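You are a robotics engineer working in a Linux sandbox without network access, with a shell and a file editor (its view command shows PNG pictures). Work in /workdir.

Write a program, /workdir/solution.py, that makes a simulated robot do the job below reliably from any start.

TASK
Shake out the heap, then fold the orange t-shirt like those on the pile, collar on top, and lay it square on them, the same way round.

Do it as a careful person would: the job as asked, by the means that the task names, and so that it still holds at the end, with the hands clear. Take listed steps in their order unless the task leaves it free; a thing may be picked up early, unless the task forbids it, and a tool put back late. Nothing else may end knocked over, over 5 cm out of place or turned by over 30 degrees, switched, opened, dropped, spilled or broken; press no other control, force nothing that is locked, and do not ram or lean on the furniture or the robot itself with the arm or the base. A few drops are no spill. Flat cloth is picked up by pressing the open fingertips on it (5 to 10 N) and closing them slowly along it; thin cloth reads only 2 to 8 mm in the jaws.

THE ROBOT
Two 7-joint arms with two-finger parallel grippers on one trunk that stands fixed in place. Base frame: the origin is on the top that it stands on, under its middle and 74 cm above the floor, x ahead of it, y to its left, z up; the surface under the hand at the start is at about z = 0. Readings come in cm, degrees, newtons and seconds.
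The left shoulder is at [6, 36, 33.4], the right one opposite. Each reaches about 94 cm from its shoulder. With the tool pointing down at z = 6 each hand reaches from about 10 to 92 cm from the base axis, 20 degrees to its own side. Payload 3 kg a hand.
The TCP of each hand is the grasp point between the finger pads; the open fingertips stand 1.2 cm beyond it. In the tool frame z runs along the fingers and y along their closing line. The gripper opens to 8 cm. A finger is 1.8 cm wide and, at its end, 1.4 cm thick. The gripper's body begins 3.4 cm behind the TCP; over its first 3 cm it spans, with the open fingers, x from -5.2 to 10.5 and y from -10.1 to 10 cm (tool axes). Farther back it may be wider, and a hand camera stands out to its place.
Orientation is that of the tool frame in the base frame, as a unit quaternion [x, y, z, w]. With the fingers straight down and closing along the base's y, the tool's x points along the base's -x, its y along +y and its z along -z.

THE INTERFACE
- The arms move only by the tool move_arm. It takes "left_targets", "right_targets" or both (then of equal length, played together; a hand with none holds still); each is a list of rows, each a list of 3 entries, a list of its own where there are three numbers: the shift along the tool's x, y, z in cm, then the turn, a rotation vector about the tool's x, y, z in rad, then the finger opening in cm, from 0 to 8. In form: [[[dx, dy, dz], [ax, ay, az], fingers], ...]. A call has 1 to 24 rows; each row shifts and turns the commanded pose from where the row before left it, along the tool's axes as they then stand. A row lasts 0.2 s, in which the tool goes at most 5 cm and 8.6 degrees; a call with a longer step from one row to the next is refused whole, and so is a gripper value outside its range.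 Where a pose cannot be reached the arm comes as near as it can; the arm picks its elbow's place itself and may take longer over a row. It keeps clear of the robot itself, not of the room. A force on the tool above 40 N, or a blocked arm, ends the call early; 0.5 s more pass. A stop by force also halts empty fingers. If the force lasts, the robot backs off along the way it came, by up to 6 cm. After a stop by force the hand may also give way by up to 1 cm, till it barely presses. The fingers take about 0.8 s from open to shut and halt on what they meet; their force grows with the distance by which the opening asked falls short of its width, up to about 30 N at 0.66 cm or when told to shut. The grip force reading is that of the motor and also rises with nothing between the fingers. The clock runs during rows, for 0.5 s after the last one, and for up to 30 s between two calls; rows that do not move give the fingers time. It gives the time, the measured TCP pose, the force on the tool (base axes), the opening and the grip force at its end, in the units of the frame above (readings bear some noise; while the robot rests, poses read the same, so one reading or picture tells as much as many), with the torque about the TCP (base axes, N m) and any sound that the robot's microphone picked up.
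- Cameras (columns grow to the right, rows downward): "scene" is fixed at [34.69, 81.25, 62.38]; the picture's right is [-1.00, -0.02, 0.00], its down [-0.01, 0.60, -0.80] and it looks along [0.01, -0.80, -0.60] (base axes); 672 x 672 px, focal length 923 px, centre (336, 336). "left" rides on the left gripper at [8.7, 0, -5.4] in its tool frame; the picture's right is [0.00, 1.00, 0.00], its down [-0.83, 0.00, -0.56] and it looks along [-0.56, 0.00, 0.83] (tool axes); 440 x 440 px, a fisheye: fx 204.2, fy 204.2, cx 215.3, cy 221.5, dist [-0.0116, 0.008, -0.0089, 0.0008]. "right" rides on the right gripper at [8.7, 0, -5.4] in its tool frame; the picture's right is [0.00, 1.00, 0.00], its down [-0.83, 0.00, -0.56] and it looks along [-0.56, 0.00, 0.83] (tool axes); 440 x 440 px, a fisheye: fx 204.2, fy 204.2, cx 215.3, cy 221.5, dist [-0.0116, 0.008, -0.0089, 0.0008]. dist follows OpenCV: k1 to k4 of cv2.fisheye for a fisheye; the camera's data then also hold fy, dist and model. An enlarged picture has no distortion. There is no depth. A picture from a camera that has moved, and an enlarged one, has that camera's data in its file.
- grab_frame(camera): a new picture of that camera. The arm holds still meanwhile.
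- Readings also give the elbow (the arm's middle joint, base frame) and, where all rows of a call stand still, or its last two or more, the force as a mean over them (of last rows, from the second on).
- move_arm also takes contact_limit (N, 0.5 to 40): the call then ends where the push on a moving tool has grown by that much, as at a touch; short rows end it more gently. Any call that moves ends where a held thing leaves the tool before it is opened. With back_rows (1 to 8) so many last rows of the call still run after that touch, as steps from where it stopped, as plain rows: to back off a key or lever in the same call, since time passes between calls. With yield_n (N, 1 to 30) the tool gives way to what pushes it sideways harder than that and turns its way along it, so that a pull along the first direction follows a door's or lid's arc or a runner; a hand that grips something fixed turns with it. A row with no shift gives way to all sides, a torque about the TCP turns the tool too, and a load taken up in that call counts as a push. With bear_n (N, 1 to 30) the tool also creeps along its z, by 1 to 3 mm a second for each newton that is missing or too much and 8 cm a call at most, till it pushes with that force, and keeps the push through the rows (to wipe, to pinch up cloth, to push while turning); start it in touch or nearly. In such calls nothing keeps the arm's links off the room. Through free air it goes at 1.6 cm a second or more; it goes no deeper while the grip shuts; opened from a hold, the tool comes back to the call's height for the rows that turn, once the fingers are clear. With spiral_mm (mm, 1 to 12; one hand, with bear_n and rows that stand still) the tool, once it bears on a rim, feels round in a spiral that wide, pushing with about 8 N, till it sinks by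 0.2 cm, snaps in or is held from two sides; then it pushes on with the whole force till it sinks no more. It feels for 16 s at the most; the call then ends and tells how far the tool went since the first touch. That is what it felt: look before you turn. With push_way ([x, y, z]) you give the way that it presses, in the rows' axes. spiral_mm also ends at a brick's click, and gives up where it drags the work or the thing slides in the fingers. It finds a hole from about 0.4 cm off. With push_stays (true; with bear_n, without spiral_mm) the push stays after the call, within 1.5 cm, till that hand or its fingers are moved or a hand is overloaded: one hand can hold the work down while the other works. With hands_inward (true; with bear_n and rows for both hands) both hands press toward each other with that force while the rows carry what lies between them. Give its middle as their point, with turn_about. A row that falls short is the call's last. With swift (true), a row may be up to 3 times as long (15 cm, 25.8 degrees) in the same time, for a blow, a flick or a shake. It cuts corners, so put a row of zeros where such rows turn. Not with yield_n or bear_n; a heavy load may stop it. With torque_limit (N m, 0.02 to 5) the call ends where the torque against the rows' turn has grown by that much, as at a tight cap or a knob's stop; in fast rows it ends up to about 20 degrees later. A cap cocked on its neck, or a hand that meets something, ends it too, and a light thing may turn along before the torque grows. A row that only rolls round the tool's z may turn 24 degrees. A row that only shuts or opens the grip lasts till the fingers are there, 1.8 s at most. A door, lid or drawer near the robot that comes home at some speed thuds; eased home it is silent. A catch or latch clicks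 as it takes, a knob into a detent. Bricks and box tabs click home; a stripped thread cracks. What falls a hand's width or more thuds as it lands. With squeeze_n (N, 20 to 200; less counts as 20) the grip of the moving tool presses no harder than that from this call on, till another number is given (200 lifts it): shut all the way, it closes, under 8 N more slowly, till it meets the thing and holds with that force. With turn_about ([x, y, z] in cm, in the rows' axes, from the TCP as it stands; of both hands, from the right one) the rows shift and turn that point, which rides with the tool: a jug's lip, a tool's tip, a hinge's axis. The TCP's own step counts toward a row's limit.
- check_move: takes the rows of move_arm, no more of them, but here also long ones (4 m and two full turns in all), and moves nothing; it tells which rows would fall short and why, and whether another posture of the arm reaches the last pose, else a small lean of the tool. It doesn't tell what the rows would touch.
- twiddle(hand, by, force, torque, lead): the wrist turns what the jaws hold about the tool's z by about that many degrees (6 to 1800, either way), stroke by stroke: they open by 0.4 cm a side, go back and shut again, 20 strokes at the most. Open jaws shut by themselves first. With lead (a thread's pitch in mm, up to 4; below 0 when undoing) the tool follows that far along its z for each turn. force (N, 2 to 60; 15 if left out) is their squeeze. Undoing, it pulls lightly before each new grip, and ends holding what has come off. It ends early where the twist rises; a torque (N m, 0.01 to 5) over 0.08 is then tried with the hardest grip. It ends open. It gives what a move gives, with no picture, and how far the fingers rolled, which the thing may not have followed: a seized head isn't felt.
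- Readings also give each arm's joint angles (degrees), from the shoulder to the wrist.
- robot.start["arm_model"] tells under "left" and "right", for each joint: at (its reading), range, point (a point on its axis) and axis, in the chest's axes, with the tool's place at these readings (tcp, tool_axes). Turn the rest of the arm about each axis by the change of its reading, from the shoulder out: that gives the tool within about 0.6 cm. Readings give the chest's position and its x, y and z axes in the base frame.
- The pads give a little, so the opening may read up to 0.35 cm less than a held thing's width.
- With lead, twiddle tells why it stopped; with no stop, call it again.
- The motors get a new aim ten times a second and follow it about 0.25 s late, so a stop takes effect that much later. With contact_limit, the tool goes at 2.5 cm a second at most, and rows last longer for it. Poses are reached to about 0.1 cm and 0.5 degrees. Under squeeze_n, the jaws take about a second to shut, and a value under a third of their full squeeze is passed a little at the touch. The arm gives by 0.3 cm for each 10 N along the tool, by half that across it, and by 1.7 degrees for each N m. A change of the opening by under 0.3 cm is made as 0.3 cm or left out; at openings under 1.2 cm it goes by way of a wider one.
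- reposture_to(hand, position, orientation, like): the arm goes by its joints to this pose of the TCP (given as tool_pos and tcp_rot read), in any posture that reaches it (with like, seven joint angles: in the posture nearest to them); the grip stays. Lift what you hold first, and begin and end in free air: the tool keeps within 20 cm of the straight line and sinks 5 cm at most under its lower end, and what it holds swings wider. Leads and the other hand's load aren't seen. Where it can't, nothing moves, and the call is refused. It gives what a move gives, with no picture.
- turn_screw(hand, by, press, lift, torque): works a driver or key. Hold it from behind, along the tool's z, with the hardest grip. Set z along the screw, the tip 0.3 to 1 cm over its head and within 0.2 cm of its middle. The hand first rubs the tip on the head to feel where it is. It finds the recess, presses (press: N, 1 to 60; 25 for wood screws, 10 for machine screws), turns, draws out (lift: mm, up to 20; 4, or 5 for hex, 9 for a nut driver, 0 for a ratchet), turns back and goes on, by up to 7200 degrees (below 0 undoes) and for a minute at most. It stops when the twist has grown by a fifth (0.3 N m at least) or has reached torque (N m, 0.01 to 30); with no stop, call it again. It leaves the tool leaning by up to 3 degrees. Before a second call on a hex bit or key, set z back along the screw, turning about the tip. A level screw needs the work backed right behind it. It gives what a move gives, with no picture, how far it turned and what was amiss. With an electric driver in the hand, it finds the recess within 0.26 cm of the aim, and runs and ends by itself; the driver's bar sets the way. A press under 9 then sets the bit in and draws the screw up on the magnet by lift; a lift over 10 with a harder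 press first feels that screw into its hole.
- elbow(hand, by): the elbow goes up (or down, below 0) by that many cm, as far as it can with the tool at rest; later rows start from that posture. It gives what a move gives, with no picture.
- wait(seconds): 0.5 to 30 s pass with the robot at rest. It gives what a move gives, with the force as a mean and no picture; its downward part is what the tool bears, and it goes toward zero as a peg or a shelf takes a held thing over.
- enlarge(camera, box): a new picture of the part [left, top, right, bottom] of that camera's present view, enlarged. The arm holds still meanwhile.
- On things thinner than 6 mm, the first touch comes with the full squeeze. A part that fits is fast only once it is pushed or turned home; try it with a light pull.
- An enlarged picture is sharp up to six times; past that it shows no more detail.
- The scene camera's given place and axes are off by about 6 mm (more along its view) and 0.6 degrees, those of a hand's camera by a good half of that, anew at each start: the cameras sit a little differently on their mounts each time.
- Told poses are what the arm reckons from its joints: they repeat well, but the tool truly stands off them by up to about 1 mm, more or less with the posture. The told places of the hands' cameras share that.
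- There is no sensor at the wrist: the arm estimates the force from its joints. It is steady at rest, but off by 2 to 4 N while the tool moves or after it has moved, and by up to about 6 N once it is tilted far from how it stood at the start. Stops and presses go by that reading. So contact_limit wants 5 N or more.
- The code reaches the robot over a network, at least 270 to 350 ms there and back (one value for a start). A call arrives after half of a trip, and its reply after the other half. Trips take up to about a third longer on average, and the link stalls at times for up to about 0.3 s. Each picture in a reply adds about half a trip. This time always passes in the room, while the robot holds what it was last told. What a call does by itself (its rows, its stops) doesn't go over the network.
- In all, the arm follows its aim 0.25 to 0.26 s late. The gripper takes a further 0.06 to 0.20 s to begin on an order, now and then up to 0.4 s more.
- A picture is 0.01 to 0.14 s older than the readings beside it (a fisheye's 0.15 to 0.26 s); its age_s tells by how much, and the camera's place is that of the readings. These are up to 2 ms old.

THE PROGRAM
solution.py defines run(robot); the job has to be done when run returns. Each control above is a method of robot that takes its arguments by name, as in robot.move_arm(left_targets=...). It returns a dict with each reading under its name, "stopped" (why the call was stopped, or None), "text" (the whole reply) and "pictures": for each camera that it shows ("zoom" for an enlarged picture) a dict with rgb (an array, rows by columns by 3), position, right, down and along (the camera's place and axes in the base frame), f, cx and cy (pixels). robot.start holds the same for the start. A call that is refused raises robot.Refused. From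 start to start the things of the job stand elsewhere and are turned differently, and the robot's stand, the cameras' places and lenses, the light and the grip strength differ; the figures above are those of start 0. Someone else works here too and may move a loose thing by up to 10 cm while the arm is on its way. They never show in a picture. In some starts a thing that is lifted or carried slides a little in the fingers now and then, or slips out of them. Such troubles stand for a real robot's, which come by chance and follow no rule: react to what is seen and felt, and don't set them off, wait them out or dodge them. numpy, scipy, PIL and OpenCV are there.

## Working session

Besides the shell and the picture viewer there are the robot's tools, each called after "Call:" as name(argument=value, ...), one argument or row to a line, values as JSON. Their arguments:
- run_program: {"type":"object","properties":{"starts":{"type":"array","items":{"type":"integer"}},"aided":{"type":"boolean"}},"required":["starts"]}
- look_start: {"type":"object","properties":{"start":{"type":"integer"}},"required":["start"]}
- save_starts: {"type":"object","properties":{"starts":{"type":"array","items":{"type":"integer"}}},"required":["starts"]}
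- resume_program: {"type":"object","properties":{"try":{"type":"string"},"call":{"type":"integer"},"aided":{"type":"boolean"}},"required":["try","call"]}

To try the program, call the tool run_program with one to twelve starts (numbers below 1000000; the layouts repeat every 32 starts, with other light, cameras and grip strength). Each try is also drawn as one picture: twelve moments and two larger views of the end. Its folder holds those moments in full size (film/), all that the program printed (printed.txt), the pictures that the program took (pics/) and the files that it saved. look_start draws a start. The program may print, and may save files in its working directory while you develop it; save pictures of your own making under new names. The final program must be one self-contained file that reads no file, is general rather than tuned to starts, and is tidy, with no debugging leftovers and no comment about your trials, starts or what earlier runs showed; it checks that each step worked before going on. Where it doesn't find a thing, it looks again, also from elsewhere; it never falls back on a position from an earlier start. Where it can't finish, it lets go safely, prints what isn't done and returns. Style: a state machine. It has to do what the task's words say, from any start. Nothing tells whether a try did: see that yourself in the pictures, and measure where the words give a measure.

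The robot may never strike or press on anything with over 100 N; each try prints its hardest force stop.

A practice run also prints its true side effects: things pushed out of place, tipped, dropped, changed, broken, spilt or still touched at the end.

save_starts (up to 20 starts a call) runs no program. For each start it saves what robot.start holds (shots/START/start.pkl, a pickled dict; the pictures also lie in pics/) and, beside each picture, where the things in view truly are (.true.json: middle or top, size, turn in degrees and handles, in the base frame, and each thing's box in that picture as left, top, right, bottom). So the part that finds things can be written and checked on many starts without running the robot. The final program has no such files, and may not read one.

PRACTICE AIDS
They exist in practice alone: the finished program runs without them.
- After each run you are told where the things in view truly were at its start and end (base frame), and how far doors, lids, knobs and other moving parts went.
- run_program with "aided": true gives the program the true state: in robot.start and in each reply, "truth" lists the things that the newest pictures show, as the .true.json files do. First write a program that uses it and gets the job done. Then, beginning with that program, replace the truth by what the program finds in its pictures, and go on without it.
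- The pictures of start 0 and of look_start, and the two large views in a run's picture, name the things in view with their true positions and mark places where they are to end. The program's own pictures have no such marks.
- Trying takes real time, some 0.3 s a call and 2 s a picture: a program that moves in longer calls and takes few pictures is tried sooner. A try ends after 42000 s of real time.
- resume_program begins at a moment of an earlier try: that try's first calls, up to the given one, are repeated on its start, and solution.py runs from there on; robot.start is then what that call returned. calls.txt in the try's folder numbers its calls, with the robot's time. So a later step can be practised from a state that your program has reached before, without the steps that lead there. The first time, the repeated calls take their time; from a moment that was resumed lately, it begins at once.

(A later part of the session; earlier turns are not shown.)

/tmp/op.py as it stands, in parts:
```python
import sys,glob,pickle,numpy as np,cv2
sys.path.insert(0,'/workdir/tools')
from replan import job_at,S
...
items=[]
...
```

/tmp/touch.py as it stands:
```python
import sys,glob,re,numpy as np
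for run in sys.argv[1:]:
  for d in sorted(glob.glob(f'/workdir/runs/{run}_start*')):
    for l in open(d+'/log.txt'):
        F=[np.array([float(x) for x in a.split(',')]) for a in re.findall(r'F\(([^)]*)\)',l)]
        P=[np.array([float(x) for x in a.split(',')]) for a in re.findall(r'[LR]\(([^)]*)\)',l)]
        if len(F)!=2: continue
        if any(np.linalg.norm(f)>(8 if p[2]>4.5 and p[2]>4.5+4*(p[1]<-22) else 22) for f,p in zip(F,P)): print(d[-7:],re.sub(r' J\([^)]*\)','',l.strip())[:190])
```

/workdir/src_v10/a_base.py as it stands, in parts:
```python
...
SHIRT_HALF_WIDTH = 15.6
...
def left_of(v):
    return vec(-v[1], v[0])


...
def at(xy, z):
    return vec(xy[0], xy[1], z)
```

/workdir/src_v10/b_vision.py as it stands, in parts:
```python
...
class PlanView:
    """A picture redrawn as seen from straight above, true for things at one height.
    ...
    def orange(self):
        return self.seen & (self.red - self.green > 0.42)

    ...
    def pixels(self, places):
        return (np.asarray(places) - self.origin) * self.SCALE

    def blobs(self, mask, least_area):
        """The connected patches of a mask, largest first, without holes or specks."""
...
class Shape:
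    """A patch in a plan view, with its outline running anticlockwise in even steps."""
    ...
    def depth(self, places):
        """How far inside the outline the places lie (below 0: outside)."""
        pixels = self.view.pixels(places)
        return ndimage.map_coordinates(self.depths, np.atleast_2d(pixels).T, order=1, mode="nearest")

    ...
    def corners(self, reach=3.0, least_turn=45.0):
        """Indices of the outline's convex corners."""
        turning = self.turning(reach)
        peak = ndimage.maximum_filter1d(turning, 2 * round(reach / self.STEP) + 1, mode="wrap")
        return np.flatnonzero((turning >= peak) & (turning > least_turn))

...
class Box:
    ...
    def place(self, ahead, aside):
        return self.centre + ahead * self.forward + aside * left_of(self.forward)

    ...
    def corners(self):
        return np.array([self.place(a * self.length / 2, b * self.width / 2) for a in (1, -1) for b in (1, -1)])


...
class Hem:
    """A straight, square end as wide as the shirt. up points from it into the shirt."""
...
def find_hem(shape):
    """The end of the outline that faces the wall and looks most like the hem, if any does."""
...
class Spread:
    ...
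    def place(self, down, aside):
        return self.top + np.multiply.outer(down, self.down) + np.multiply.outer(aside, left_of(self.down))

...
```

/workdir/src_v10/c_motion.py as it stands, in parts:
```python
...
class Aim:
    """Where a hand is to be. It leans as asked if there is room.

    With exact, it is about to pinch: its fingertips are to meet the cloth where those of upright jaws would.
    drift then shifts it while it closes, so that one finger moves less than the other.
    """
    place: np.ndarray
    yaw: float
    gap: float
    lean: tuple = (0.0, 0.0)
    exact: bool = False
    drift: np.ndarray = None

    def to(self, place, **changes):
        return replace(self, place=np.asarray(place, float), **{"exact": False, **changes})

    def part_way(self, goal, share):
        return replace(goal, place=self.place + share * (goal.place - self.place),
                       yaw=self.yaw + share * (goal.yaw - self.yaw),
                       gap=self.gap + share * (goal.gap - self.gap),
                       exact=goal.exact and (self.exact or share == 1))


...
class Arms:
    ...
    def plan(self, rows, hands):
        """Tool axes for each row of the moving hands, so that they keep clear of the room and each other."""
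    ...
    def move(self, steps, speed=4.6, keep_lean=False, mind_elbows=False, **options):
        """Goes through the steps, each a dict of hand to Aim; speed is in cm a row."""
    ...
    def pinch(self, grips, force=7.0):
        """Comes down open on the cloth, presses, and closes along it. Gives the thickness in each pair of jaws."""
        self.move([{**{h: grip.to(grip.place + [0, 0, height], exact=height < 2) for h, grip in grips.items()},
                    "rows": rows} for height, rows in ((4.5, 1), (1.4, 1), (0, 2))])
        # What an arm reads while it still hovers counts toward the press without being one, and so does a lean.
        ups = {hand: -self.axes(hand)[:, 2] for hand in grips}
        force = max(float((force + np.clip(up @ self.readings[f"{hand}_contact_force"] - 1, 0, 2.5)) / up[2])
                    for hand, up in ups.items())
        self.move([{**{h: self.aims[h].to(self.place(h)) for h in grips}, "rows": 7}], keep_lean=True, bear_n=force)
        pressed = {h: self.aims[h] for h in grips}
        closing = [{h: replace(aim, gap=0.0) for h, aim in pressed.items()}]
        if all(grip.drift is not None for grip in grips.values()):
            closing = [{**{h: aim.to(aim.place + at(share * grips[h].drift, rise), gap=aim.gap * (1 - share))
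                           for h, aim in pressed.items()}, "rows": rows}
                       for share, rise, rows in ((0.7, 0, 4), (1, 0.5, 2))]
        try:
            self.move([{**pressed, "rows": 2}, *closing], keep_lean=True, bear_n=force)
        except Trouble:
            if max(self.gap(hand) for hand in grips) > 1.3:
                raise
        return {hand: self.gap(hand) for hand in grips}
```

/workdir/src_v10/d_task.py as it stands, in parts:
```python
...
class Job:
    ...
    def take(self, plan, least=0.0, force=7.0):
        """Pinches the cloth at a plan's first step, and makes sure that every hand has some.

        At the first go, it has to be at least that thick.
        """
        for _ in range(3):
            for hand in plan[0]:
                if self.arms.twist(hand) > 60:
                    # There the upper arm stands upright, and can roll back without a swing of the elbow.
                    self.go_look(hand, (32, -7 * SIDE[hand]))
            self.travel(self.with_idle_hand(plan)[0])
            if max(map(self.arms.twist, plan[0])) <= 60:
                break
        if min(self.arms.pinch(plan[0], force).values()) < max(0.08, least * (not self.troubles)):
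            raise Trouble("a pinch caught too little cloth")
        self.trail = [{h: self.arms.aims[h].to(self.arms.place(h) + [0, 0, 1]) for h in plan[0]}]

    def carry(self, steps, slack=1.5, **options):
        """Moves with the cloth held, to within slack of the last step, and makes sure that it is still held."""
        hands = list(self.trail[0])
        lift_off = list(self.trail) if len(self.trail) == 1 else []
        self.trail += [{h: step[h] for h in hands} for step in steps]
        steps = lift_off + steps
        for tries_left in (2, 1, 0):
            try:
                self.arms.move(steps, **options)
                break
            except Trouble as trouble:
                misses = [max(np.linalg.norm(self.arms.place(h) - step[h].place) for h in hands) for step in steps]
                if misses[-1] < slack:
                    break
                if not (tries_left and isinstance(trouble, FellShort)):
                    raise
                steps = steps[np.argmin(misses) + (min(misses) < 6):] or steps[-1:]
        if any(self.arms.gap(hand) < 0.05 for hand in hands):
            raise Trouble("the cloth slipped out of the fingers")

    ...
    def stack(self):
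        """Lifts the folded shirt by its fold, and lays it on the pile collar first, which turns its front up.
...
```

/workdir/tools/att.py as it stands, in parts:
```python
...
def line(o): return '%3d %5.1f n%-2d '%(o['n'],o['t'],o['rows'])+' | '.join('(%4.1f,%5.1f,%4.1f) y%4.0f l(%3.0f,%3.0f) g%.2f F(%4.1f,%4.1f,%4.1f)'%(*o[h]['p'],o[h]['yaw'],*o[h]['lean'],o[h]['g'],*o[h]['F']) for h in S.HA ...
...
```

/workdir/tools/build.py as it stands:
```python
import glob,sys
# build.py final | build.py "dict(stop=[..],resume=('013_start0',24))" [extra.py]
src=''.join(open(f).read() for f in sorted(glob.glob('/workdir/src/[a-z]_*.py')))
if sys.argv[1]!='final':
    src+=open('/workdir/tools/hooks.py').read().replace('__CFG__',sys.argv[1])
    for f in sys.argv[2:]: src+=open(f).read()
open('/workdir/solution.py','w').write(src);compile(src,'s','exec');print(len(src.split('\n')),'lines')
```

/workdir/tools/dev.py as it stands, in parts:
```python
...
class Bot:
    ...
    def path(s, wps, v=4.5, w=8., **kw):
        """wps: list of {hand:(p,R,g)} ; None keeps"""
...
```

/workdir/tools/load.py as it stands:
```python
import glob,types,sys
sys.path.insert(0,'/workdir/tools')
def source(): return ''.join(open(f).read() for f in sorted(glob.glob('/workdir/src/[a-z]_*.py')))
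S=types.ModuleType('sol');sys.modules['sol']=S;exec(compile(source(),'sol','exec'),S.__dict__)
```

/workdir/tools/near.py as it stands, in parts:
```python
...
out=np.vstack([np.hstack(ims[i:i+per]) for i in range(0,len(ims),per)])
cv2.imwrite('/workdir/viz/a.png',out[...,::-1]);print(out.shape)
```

```bash
cd /workdir && cat > /tmp/e1.py <<'EOF'
import sys
sys.path.insert(0,'/workdir/tools'); from sub import *
sub(C,"    drift: np.ndarray = None\n","    drift: np.ndarray = field(default_factory=lambda: np.zeros(2))\n")
sub(C,'''        closing = [{h: replace(aim, gap=0.0) for h, aim in pressed.items()}]
        if all(grip.drift is not None for grip in grips.values()):
            closing = [{**{h: aim.to(aim.place + at(share * grips[h].drift, rise), gap=aim.gap * (1 - share))
                           for h, aim in pressed.items()}, "rows": rows}
                       for share, rise, rows in ((0.7, 0, 4), (1, 0.5, 2))]
''','''        closing = [{**{h: aim.to(aim.place + at(share * grips[h].drift, rise), gap=aim.gap * (1 - share))
                       for h, aim in pressed.items()}, "rows": rows}
                   for share, rise, rows in ((0.7, 0, 4), (1, 0.5, 2))]
''')
EOF
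python3 /tmp/e1.py; grep -n "drift is\|drift=None" src/*.py tools/*.py | head; cat /tmp/op.py; cat tools/hooks.py | head -80
```

```text
tools/x_pinch.py:3:    def pinch(grips, drift=None, force=9.0):
import sys,glob,pickle,numpy as np,cv2
sys.path.insert(0,'/workdir/tools')
from replan import job_at,S
from geo import top
from layouts import WALL
np.set_printoptions(precision=0,suppress=True,linewidth=200)
items=[]
for run in sys.argv[1:]:
  for d in sorted(glob.glob(f'/workdir/runs/{run}_start*')):
    P=pickle.load(open(d+'/pics.pkl','rb')); calls=sorted(int(f.split('state')[1][:-4]) for f in glob.glob(d+'/state*.pkl'))
    st=int(d.split('start')[1]); seq=[]
    for p in P:
        if p['tag']!='inspect' or not p['zoom']: continue
        job,_=job_at(d.split('/')[-1],max(c for c in calls if c<p['call']))
        if not job.history: seq.append('-'); continue
        sh=job.orange_things(p['cam'],p,0.6)[0]; t=[t for t in p['truth'] or [] if t['name'].startswith('orange')]
        hem=S.find_hem(sh)
        items.append(dict(run=run,start=st,call=p['call'],hist=list(job.history),pic={k:v for k,v in p.items() if k!='truth'},truth=t and t[0],colour=job.table_colours[p['cam']],wall=job.room.wall))
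        seq.append(job.history[-1][0]+('H' if hem else ''))
    print(run,st,WALL[st%32],' '.join(seq))
pickle.dump(items,open('/tmp/op.pkl','wb'))


# ======== dev hooks
import pickle, os, re, sys, time, copy
np.set_printoptions(precision=1, suppress=True, linewidth=200)
CFG = __CFG__
START = int(re.search(r'start(\d+)', os.getcwd()).group(1))
class Spy:
    def __init__(s, robot, n):
        s.r = robot; s.start = robot.start; s.Refused = robot.Refused; s.n = n; s.pics = []; s.tag = ''; s.t = 0; s.truth = None
    def __getattr__(s, name):
        def call(**kw):
            s.n += 1
            r = getattr(s.r, name)(**kw)
            s.t = r.get('time_s', s.t)
            for k, p in r.get('pictures', {}).items():
                s.truth = r.get('truth'); s.pics.append(dict(p, tag=s.tag, truth=s.truth, call=s.n, cam=kw.get('camera'), zoom=k == 'zoom'))
            if 'left_tool_pos' in r:
                extra = [k for k in r if 'short' in k or 'reach' in k or 'clear' in k or 'sound' in k or 'heard' in k]
                f = lambda v: ','.join('%.1f' % x for x in v)
                A = getattr(s, 'arms', None)
                open('log.txt', 'a').write(f"{s.n} {s.tag} {name} t={s.t} n={len(kw.get('left_targets') or kw.get('right_targets') or [])} " + ' '.join(
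                    f"{h[0].upper()}({f(r[h+'_tool_pos'])}) g{r[h+'_finger_gap']} F({f(r[h+'_contact_force'])}) J({','.join('%.0f'%x for x in r[h+'_joint angles'])})" for h in HANDS)
                    + f" {r['stopped'] or ''} {[(k, r[k]) for k in extra] or ''}\n")
            return r
        return call
def say(*a):
    open('notes.txt', 'a').write(' '.join(str(x) for x in a) + '\n')
def shirt_truth(spy):
    for t in spy.truth or []:
        if t['name'].startswith('orange'): return t
class Stop(Exception): pass
def run(robot):
    res = CFG.get('resume')
    if res:
        d = pickle.load(open(f'/workdir/runs/{res[0]}/state{res[1]}.pkl', 'rb'))
        spy = Spy(robot, res[1]); now = robot.start; spy.start = d.pop('start'); job = Job(spy)
        first = d.pop('state'); job.arms.readings = d.pop('readings'); job.arms.aims = d.pop('aims'); job.room.__dict__.update(d.pop('room')); job.__dict__.update(thaw(d))
        job.room.pile = thaw(job.room.pile); job.arms.aims = thaw(job.arms.aims); first = CFG.get('first', first)
    else:
        spy = Spy(robot, 0); job = Job(spy); first = None
    t0 = time.time(); trail = []
    def wrap(name):
        inner = getattr(job, name)
        def state():
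            spy.tag = name
            d = {k: freeze(v) for k, v in job.__dict__.items() if k not in ('arms', 'room') and not callable(v)}
            d.update(start=spy.start, state=name, readings=job.arms.readings, aims=freeze(job.arms.aims), room=freeze(job.room.__dict__))
            pickle.dump(d, open(f'state{spy.n}.pkl', 'wb'))
            trail.append(f'{name}@{spy.n}')
            say('==', name, 'call', spy.n, 't', spy.t, 'real %.0f' % (time.time() - t0))
            if name in CFG.get('stop', ()) or sum(t.startswith(name + '@') for t in trail) > CFG.get('limit', {}).get(name, 99) or time.time() - t0 > CFG.get('real', 1e9): raise Stop
            try: return inner()
            except Trouble as e: say('   TROUBLE', e); raise
            finally:
                pickle.dump(spy.pics, open('pics.pkl', 'wb'))
                for k in ('ends', 'hem', 'spread', 'packet'):
                    if getattr(job, k, None) is not None and repr(getattr(job, k)) != seen.get(k): seen[k] = repr(getattr(job, k)); say('  ', k, re.sub(r'(\.\d\d)\d+', r'\1', seen[k]).replace('array', '').replace('np.float64', ''))
                t = shirt_truth(spy)
                if name == 'inspect_sides': say('   over', [np.array(job.overhangs(h)).ravel() for h in HANDS])
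                if name in ('inspect_packet', 'check') and job.packet: say('   excess %.1f' % job.packet.excess(job.shirt.outline), 'off', job.room.pile.local(job.packet.centre), 'turn %.1f' % (bearing(job.packet.forward) - bearing(job.room.pile.forward)), 'pile %.1f %.1f' % (job.room.pile.length, job.room.pile.width), 'sun', (lambda p: p is not None and job.packet.local(p) - [job.packet.length / 2, 0])(find_sun(job.shirt)))
                if t and name in job.LOOKING_STATES: say('   open', t['lies_open'], 'top', t['top_z'], 'neck', t.get('neck'))
        setattr(job, name, state)
    seen = {}
    for name in STATES: wrap(name)
    if 'setup' in globals(): setup(job, spy)
    try: job.run(first) if first else job.run()
    except Stop: pass
    print(' '.join(trail), 't', spy.t, 'real %.0f' % (time.time() - t0))
def freeze(v):
    if isinstance(v, dict): return {k: freeze(x) for k, x in v.items()}
    if type(v).__name__ == 'PlanView': return ('obj', 'PlanView', dict(origin=v.origin))
    if type(v).__name__ == 'Shape': return ('obj', 'Shape', freeze({k: (x.astype('f4') if k == 'depths' else x) for k, x in v.__dict__.items() if k not in ('mask',)}))
    if type(v).__name__ in ( 'Box', 'Aim', 'Hem', 'Spread'): return ('obj', type(v).__name__, freeze(v.__dict__))
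    if isinstance(v, list): return [freeze(x) for x in v]
    return v
def thaw(v):
    if isinstance(v, dict): return {k: thaw(x) for k, x in v.items()}
    if isinstance(v, list): return [thaw(x) for x in v]
    if isinstance(v, tuple) and len(v) == 3 and isinstance(v[0], str) and v[0] == 'obj':
```

```bash
cd /workdir && ls runs | tail -15; ls runs/031_start555; head -c 5000 runs/031_start555/printed.txt; cat runs/031_start555/notes.txt | head -60
```

```text
030_start521
030_start522
030_start523
031_start524
031_start525
031_start526
031_start527
031_start528
031_start529
031_start530
031_start533
031_start534
031_start541
031_start542
031_start555
calls.txt
film
film.png
log.txt
notes.txt
pics
pics.pkl
printed.txt
solution.py
state0.pkl
state10.pkl
state100.pkl
state107.pkl
state116.pkl
state122.pkl
state130.pkl
state134.pkl
state143.pkl
state147.pkl
state155.pkl
state158.pkl
state168.pkl
state175.pkl
state187.pkl
state198.pkl
state20.pkl
state25.pkl
state35.pkl
state39.pkl
state50.pkl
state53.pkl
state64.pkl
state69.pkl
state7.pkl
state80.pkl
state84.pkl
fold_side: the left hand has no room for its next move
survey@0 inspect@7 hang@10 inspect@20 shake_open@25 inspect@35 spread_out@39 inspect_sides@50 spread_out@53 inspect_sides@64 spread_out@69 inspect_sides@80 fold_side@84 recover@100 inspect_sides@100 fold_side@107 inspect_sides@116 fold_side@122 inspect_sides@130 fold_side@134 inspect_sides@143 draw_in@147 inspect_sides@155 fold_hem@158 inspect_packet@168 stack@175 check@187 stack@198 t 479.8 real 6214
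== survey call 0 t 0 real 0
   open 0.21 top 10.6 neck [37.1, 24.3, 0.2]
== inspect call 7 t 9.7 real 29
   open 0.21 top 10.6 neck [37.1, 24.3, 0.2]
== hang call 10 t 13.3 real 39
== inspect call 20 t 43.6 real 871
   ends ([[ 30.4,  25.3],
       [ 29.4, -19.9]])
   open 0.3 top 5.8 neck [26.3, 0.8, 0.2]
== shake_open call 25 t 50.2 real 895
== inspect call 35 t 85.5 real 1791
   hem Hem(middle=([36. ,  3.7]), up=([-1. , -0.1]), width=(31.60), error=(1.00))
   open 0.46 top 5.6 neck [17.0, -1.4, 0.2]
== spread_out call 39 t 91.8 real 1810
   spread Spread(top=([7.3, 0. ]), down=([1., 0.]), length=43.0, collar_shows=False)
== inspect_sides call 50 t 121.8 real 2293
   hem Hem(middle=([48.4,  0.1]), up=([-1.,  0.]), width=(30.92), error=(0.75))
   spread Spread(top=([ 8.2, -0. ]), down=([1., 0.]), length=40.31, collar_shows=False)
   over [array([35.7, 15.5, 13.5, 19. ]), array([35.9, 15.2, 13.5, 17.9])]
   open 0.87 top 4.0 neck [8.9, -1.9, 0.6]
== spread_out call 53 t 125.3 real 2307
   spread Spread(top=([7.3, 0. ]), down=([1., 0.]), length=43.0, collar_shows=False)
== inspect_sides call 64 t 156.2 real 2836
   hem Hem(middle=([48.2, -0.1]), up=([-1., -0.]), width=(31.07), error=(0.67))
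   spread Spread(top=([2. , 0.7]), down=([ 1., -0.]), length=46.09, collar_shows=False)
   over [array([42. , 15.5, 13.5, 18.1]), array([42. , 15.5, 13.6, 20.7])]
   open 0.91 top 2.7 neck [5.6, -2.2, 0.2]
== spread_out call 69 t 163.5 real 2864
   spread Spread(top=([7.3, 0. ]), down=([1., 0.]), length=43.0, collar_shows=False)
== inspect_sides call 80 t 193.0 real 3351
   spread Spread(top=([ 5. , -0.3]), down=([1., 0.]), length=43.50, collar_shows=True)
   over [array([39.1, 15.8, 13.6, 19.9]), array([39.1, 16. , 13.6, 19.8])]
   open 0.94 top 2.5 neck [6.0, -0.9, 0.2]
== fold_side call 84 t 197.3 real 3368
   TROUBLE the left hand has no room for its next move
== recover call 100 t 248.9 real 3495
== inspect_sides call 100 t 248.9 real 3495
   spread Spread(top=([ 4.9, -0.3]), down=([1., 0.]), length=43.51, collar_shows=True)
   over [array([39.2, 15.9, 13.5, 19.8]), array([39. , 16. , 13.4, 19.7])]
   open 0.94 top 2.5 neck [6.0, -0.9, 0.2]
== fold_side call 107 t 260.1 real 3526
== inspect_sides call 116 t 296.9 real 4100
   spread Spread(top=([ 5.3, -0.2]), down=([1., 0.]), length=43.06, collar_shows=True)
   over [array([], dtype=float64), array([38.7, 15.8, 13.6, 19.8])]
   open 0.73 top 3.6 neck [6.1, -0.7, 0.2]
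== fold_side call 122 t 309.7 real 4147
== inspect_sides call 130 t 330.1 real 4486
   spread Spread(top=([ 5.7, -0.7]), down=([1. , 0.1]), length=42.73, collar_shows=True)
   over [array([], dtype=float64), array([13.4, 17.4])]
   open 0.6 top 3.9 neck [6.6, -1.1, 0.4]
== fold_side call 134 t 335.7 real 4511
== inspect_sides call 143 t 356.9 real 4798
   spread Spread(top=([ 5.7, -0.6]), down=([1., 0.]), length=42.76, collar_shows=True)
   over [array([], dtype=float64), array([], dtype=float64)]
   open 0.49 top 3.8 neck [6.6, -1.0, 0.2]
== draw_in call 147 t 361.4 real 4816
== inspect_sides call 155 t 382.6 real 5056
   spread Spread(top=([ 5.7, -0.4]), down=([1. , 0.1]), length=32.75, collar_shows=True)
   over [array([], dtype=float64), array([], dtype=float64)]
   open 0.37 top 4.7 neck [6.6, -1.0, 0.2]
```

```bash
cd /workdir && cat > /tmp/e2.py <<'EOF'
import sys
sys.path.insert(0,'/workdir/tools'); from sub import *
sub(D,'''        self.trail = [{h: self.arms.aims[h].to(self.arms.place(h) + [0, 0, 1]) for h in plan[0]}]
''','''        self.trail = [{h: self.arms.aims[h].to(self.arms.place(h) + [0, 0, 1.2]) for h in plan[0]}]
        with suppress(Trouble):
            self.arms.move(self.trail, keep_lean=True)
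''')
sub(D,'''        lift_off = list(self.trail) if len(self.trail) == 1 else []
        self.trail += [{h: step[h] for h in hands} for step in steps]
        steps = lift_off + steps
''','''        self.trail += [{h: step[h] for h in hands} for step in steps]
''')
sub(D,'''        """Pinches the cloth at a plan's first step, and makes sure that every hand has some.
''','''        """Pinches the cloth at a plan's first step, makes sure that every hand has some, and lifts it off.
''')
EOF
python3 /tmp/e2.py; python3 tools/build.py final; cat tools/replan.py | head -40; python3 - <<'EOF'
import pickle
I=pickle.load(open('/tmp/op.pkl','rb'))
print(len(I)); 
from collections import Counter
print(Counter(i['run'] for i in I))
EOF
cat tools/mockall.sh
```

```text
1485 lines
# replan.py RUNDIR CALL : run one state offline from a saved state with a kinematic stand-in robot; print the poses
import sys,pickle,numpy as np
sys.path.insert(0,'/workdir/tools')
from load import S
from scipy.spatial.transform import Rotation as Rot
np.set_printoptions(precision=1,suppress=True,linewidth=200)
def thaw(v):
    if isinstance(v, dict): return {k: thaw(x) for k, x in v.items()}
    if isinstance(v, list): return [thaw(x) for x in v]
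    if isinstance(v, tuple) and len(v) == 3 and isinstance(v[0], str) and v[0] == 'obj':
        o = object.__new__(getattr(S,v[1])); o.__dict__.update(thaw(v[2])); return o
    return v
class Bot:
    class Refused(Exception): pass
    def __init__(m,start,r): m.start=start;m.r=dict(r);m.show=True
    def move_arm(m,left_targets=None,right_targets=None,**k):
        r=dict(m.r);out=[]
        for h,rows in(('left',left_targets),('right',right_targets)):
            if not rows: continue
            p=np.array(r[h+'_tool_pos']);R=Rot.from_quat(r[h+'_tcp_rot'])
            for d,a,g in rows: p=p+R.apply(d);R=R*Rot.from_rotvec(a);r[h+'_finger_gap']=max(g,.3)
            r[h+'_tool_pos']=p.tolist();r[h+'_tcp_rot']=R.as_quat().tolist();r[h+'_elbow']=[0,0,99];M=R.as_matrix()
            out.append(f"{h[0]} {p} cam {S.bearing(M[:2,0]):.0f} lean {S.unit(-M[:2,2])*np.degrees(np.arccos(min(-M[2,2],1)))} g {g:.1f} n {len(rows)}")
        if m.show: print('  ',' | '.join(out),k or '')
        r['stopped']=None;m.r=r;return r
    def elbow(m,**k): return m.r
    def reposture_to(m,**k): return m.r
def job_at(run,call):
    d=pickle.load(open(f'/workdir/runs/{run}/state{call}.pkl','rb'));r=d.pop('readings');job=S.Job(Bot(d.pop('start'),r));st=d.pop('state')
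    job.arms.readings=r;job.arms.aims=thaw(d.pop('aims'));job.room.__dict__.update(thaw(d.pop('room')));job.__dict__.update(thaw(d));return job,st
if __name__=='__main__':
    job,st=job_at(sys.argv[1],sys.argv[2]);print(st);print(getattr(job,sys.argv[3] if len(sys.argv)>3 else st)())
127
Counter({'029': 40, '031': 37, '028': 25, '030': 25})
cd /workdir/tools; (OMP_NUM_THREADS=1 python3 mock.py $(seq 0 15) > /tmp/m1.txt 2>&1 &  OMP_NUM_THREADS=1 python3 mock.py $(seq 16 31) > /tmp/m2.txt 2>&1; wait); cat /tmp/m1.txt /tmp/m2.txt | grep -v "^The shirt lies" | cut -c1-${1:-330}
```

```bash
cd /workdir && cp /tmp/op.pkl tools/op.pkl; cp /tmp/op.py /tmp/pk3.py /tmp/touch.py tools/ 2>/dev/null; cat > tools/v_op.py <<'EOF'
import sys,pickle,numpy as np,cv2
sys.path.insert(0,'/workdir/tools')
from load import S
I=pickle.load(open('/workdir/tools/op.pkl','rb'))
tiles=[]
for it in I:
    if it['hist'][-1]!='shake_open': continue
    v=S.PlanView(it['pic'],0.6,(2,it['wall']-0.5,-60,52),it['colour'])
    sh=v.blobs(v.orange(),220)[0]
    hem=S.find_hem(sh)
    if hem and (len(sys.argv)<2 or hem.error<float(sys.argv[1])): continue
    im=v.rgb.copy()
    def px(p): q=v.pixels(p); return int(q[1]),int(q[0])
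    for i in sh.corners(3.0,40): cv2.circle(im,px(sh.outline[i]),4,(0,0,255),-1)
    if hem:
        a=S.left_of(hem.up)*hem.width/2
        cv2.line(im,px(hem.middle-a),px(hem.middle+a),(0,255,0),2)
    c=v.pixels(sh.centre).astype(int)
    im=cv2.copyMakeBorder(im,200,200,200,200,cv2.BORDER_CONSTANT)[c[0]+200-130:c[0]+200+130,c[1]+200-185:c[1]+200+185][::-1,::-1].copy()
    cv2.putText(im,f"{it['start']}@{it['call']} w{it['wall']:.0f} n{it['hist'].count('shake_open')} "+(f"e{hem.error:.1f}" if hem else ''),(4,16),0,0.55,(255,255,255),2)
    tiles.append(im)
while len(tiles)%4: tiles.append(np.zeros_like(tiles[0]))
out=np.vstack([np.hstack(tiles[k:k+4]) for k in range(0,len(tiles),4)])
cv2.imwrite('/workdir/viz/a.png',out[...,::-1]);print(len(tiles),out.shape)
EOF
python3 tools/v_op.py 3.0
```

```text
20 (1300, 1480, 3)
```

View /workdir/viz/a.png

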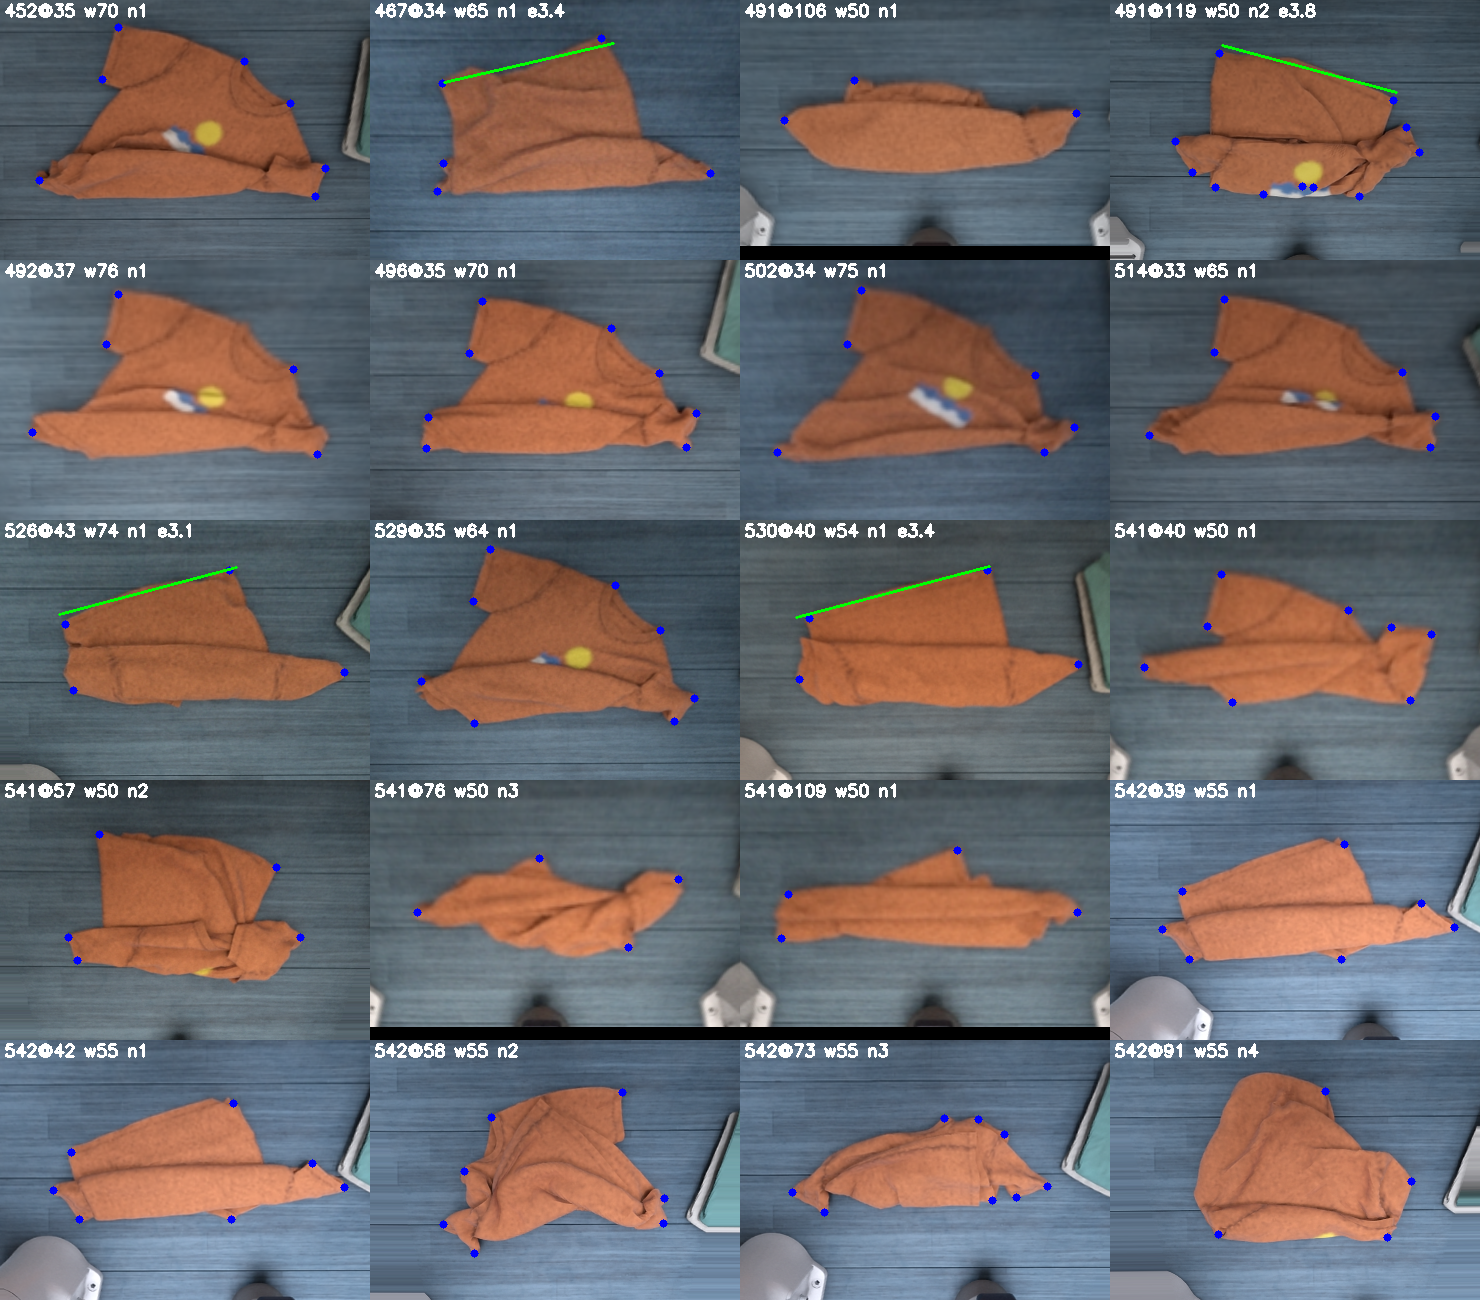

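```bash
cd /workdir && cat > /tmp/h2.py <<'EOF'
import sys,pickle,numpy as np,cv2
sys.path.insert(0,'/workdir/tools')
from load import S
from load import S as _S
globals().update({k:getattr(S,k) for k in ('Shape','left_of','Hem','SHIRT_HALF_WIDTH')})
def find_hem(shape):
    outline, hems = shape.outline, []
    corners = shape.corners(3.0, 40)
    for i in corners:
        for j in corners:
            edge = np.roll(outline, -i, axis=0)[:(j - i) % len(outline) + 1]
            if not 24 < np.linalg.norm(edge[-1] - edge[0]) < 35 or len(edge) * Shape.STEP > 40:
                continue
            core = edge[10:-10]
            way = np.linalg.svd(core - core.mean(0), full_matrices=False)[2][0]
            way = way * np.sign(way @ (edge[-1] - edge[0]))
            axes = np.stack([way, left_of(way)], 1)
            long,short=np.arange(10,30),np.arange(6,15)
            for a,b,pen in ((long,long,0),(short,long,.7),(long,short,.7)):
                first, second = ((outline[k % len(outline)] - core.mean(0)) @ axes for k in (i - a, j + b))
                if first[-1,1]<0.17*a[-1] or second[-1,1]<0.17*b[-1]: continue
                low, high = np.median(first[:, 0]), np.median(second[:, 0])
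                ends = [core.mean(0) + side * way for side in (low, high)]
                parts=np.array([np.abs((core - core.mean(0)) @ axes[:, 1]).max() , np.ptp(first[:, 0]) / 2
                     , np.ptp(second[:, 0]) / 2 , abs(high - low - 2 * SHIRT_HALF_WIDTH) / 2
                     , np.maximum(-shape.depth(ends) - 0.8, 0).sum(),pen])
                h=Hem((ends[0] + ends[1]) / 2, axes[:, 1], high - low, parts.sum()); h.parts=parts
                hems.append(h)
    return min((hem for hem in hems if hem.up[0] < -0.5), key=lambda hem: hem.error, default=None)
I=pickle.load(open('/workdir/tools/op.pkl','rb'))
np.set_printoptions(precision=1,suppress=True)
for it in I:
    if it['hist'][-1]!='shake_open': continue
    v=S.PlanView(it['pic'],0.6,(2,it['wall']-0.5,-60,52),it['colour'])
    sh=v.blobs(v.orange(),220)[0]
    old=S.find_hem(sh); new=find_hem(sh)
    if old and old.error<3 and abs(old.error-new.error)<.01: continue
    print(it['start'],it['call'],'w%.0f'%it['wall'],old and '%.1f'%old.error,new and ('%.1f'%new.error,new.parts,new.middle,new.up,'%.1f'%new.width))
EOF
python3 /tmp/h2.py
```

```text
452 35 w70 None ('6.5', array([1.7, 0.7, 0.4, 0.6, 2.5, 0.7]), array([49.6, -5.5]), array([-0.9,  0.4]), '32.3')
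467 34 w65 3.4 ('3.4', array([1.2, 0.7, 0.2, 1.1, 0.1, 0. ]), array([45.3,  7. ]), array([-1. , -0.2]), '28.9')
491 106 w50 None None
491 119 w50 3.8 ('3.5', array([1. , 0.1, 0.3, 0.6, 0.8, 0.7]), array([36.1, -0.8]), array([-1. ,  0.3]), '30.0')
492 37 w76 None ('6.4', array([1.8, 0.6, 0.5, 0.5, 2.3, 0.7]), array([47.7, -6.2]), array([-0.9,  0.4]), '32.2')
496 35 w70 None ('7.0', array([1.9, 0.6, 0.4, 0.7, 2.6, 0.7]), array([46.1,  4.8]), array([-0.9,  0.4]), '32.6')
502 34 w75 None ('7.3', array([1.9, 0.7, 0.6, 0.8, 2.6, 0.7]), array([48.2, -5.6]), array([-0.9,  0.5]), '32.8')
509 35 w49 2.1 ('2.0', array([0.6, 0.1, 0. , 0.1, 0.5, 0.7]), array([37.3,  3.6]), array([-1. , -0.1]), '31.4')
514 33 w65 None ('6.8', array([1.8, 0.7, 0.5, 0.7, 2.5, 0.7]), array([46.6, -4.6]), array([-0.9,  0.4]), '32.6')
526 43 w74 3.1 ('3.1', array([0.9, 0.3, 0.6, 0.4, 0.9, 0. ]), array([42.1, 15.5]), array([-1. , -0.3]), '30.5')
529 35 w64 None ('6.1', array([1.8, 0.7, 0.3, 0.6, 2.1, 0.7]), array([47.9, -4.5]), array([-0.9,  0.4]), '32.4')
530 40 w54 3.4 ('1.5', array([0.3, 0. , 0.2, 0.2, 0. , 0.7]), array([37.8,  8.9]), array([-1. , -0.3]), '31.5')
541 40 w50 None None
541 57 w50 None ('5.1', array([1.4, 0.7, 0.6, 1.8, 0.7, 0. ]), array([39.5, -1. ]), array([-1. ,  0.1]), '27.7')
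541 76 w50 None None
541 109 w50 None ('3.3', array([1. , 0.1, 0.7, 0.6, 0.2, 0.7]), array([26.7, 11.1]), array([-1. , -0.3]), '32.3')
542 39 w55 None ('4.0', array([1.1, 0.4, 0.1, 0.6, 1.2, 0.7]), array([32.8, 18.1]), array([-0.9, -0.3]), '30.1')
542 42 w55 None ('4.0', array([1. , 0.4, 0.1, 0.6, 1.2, 0.7]), array([32.9, 18.1]), array([-0.9, -0.3]), '30.0')
542 58 w55 None ('11.0', array([3.4, 0.9, 0.1, 1.6, 4.2, 0.7]), array([41.5, 14.2]), array([-0.9, -0.5]), '28.0')
542 73 w55 None ('7.1', array([1.9, 0.6, 1.6, 0.3, 2. , 0.7]), array([29.3, 14.9]), array([-0.9, -0.3]), '31.8')
542 91 w55 None None
```

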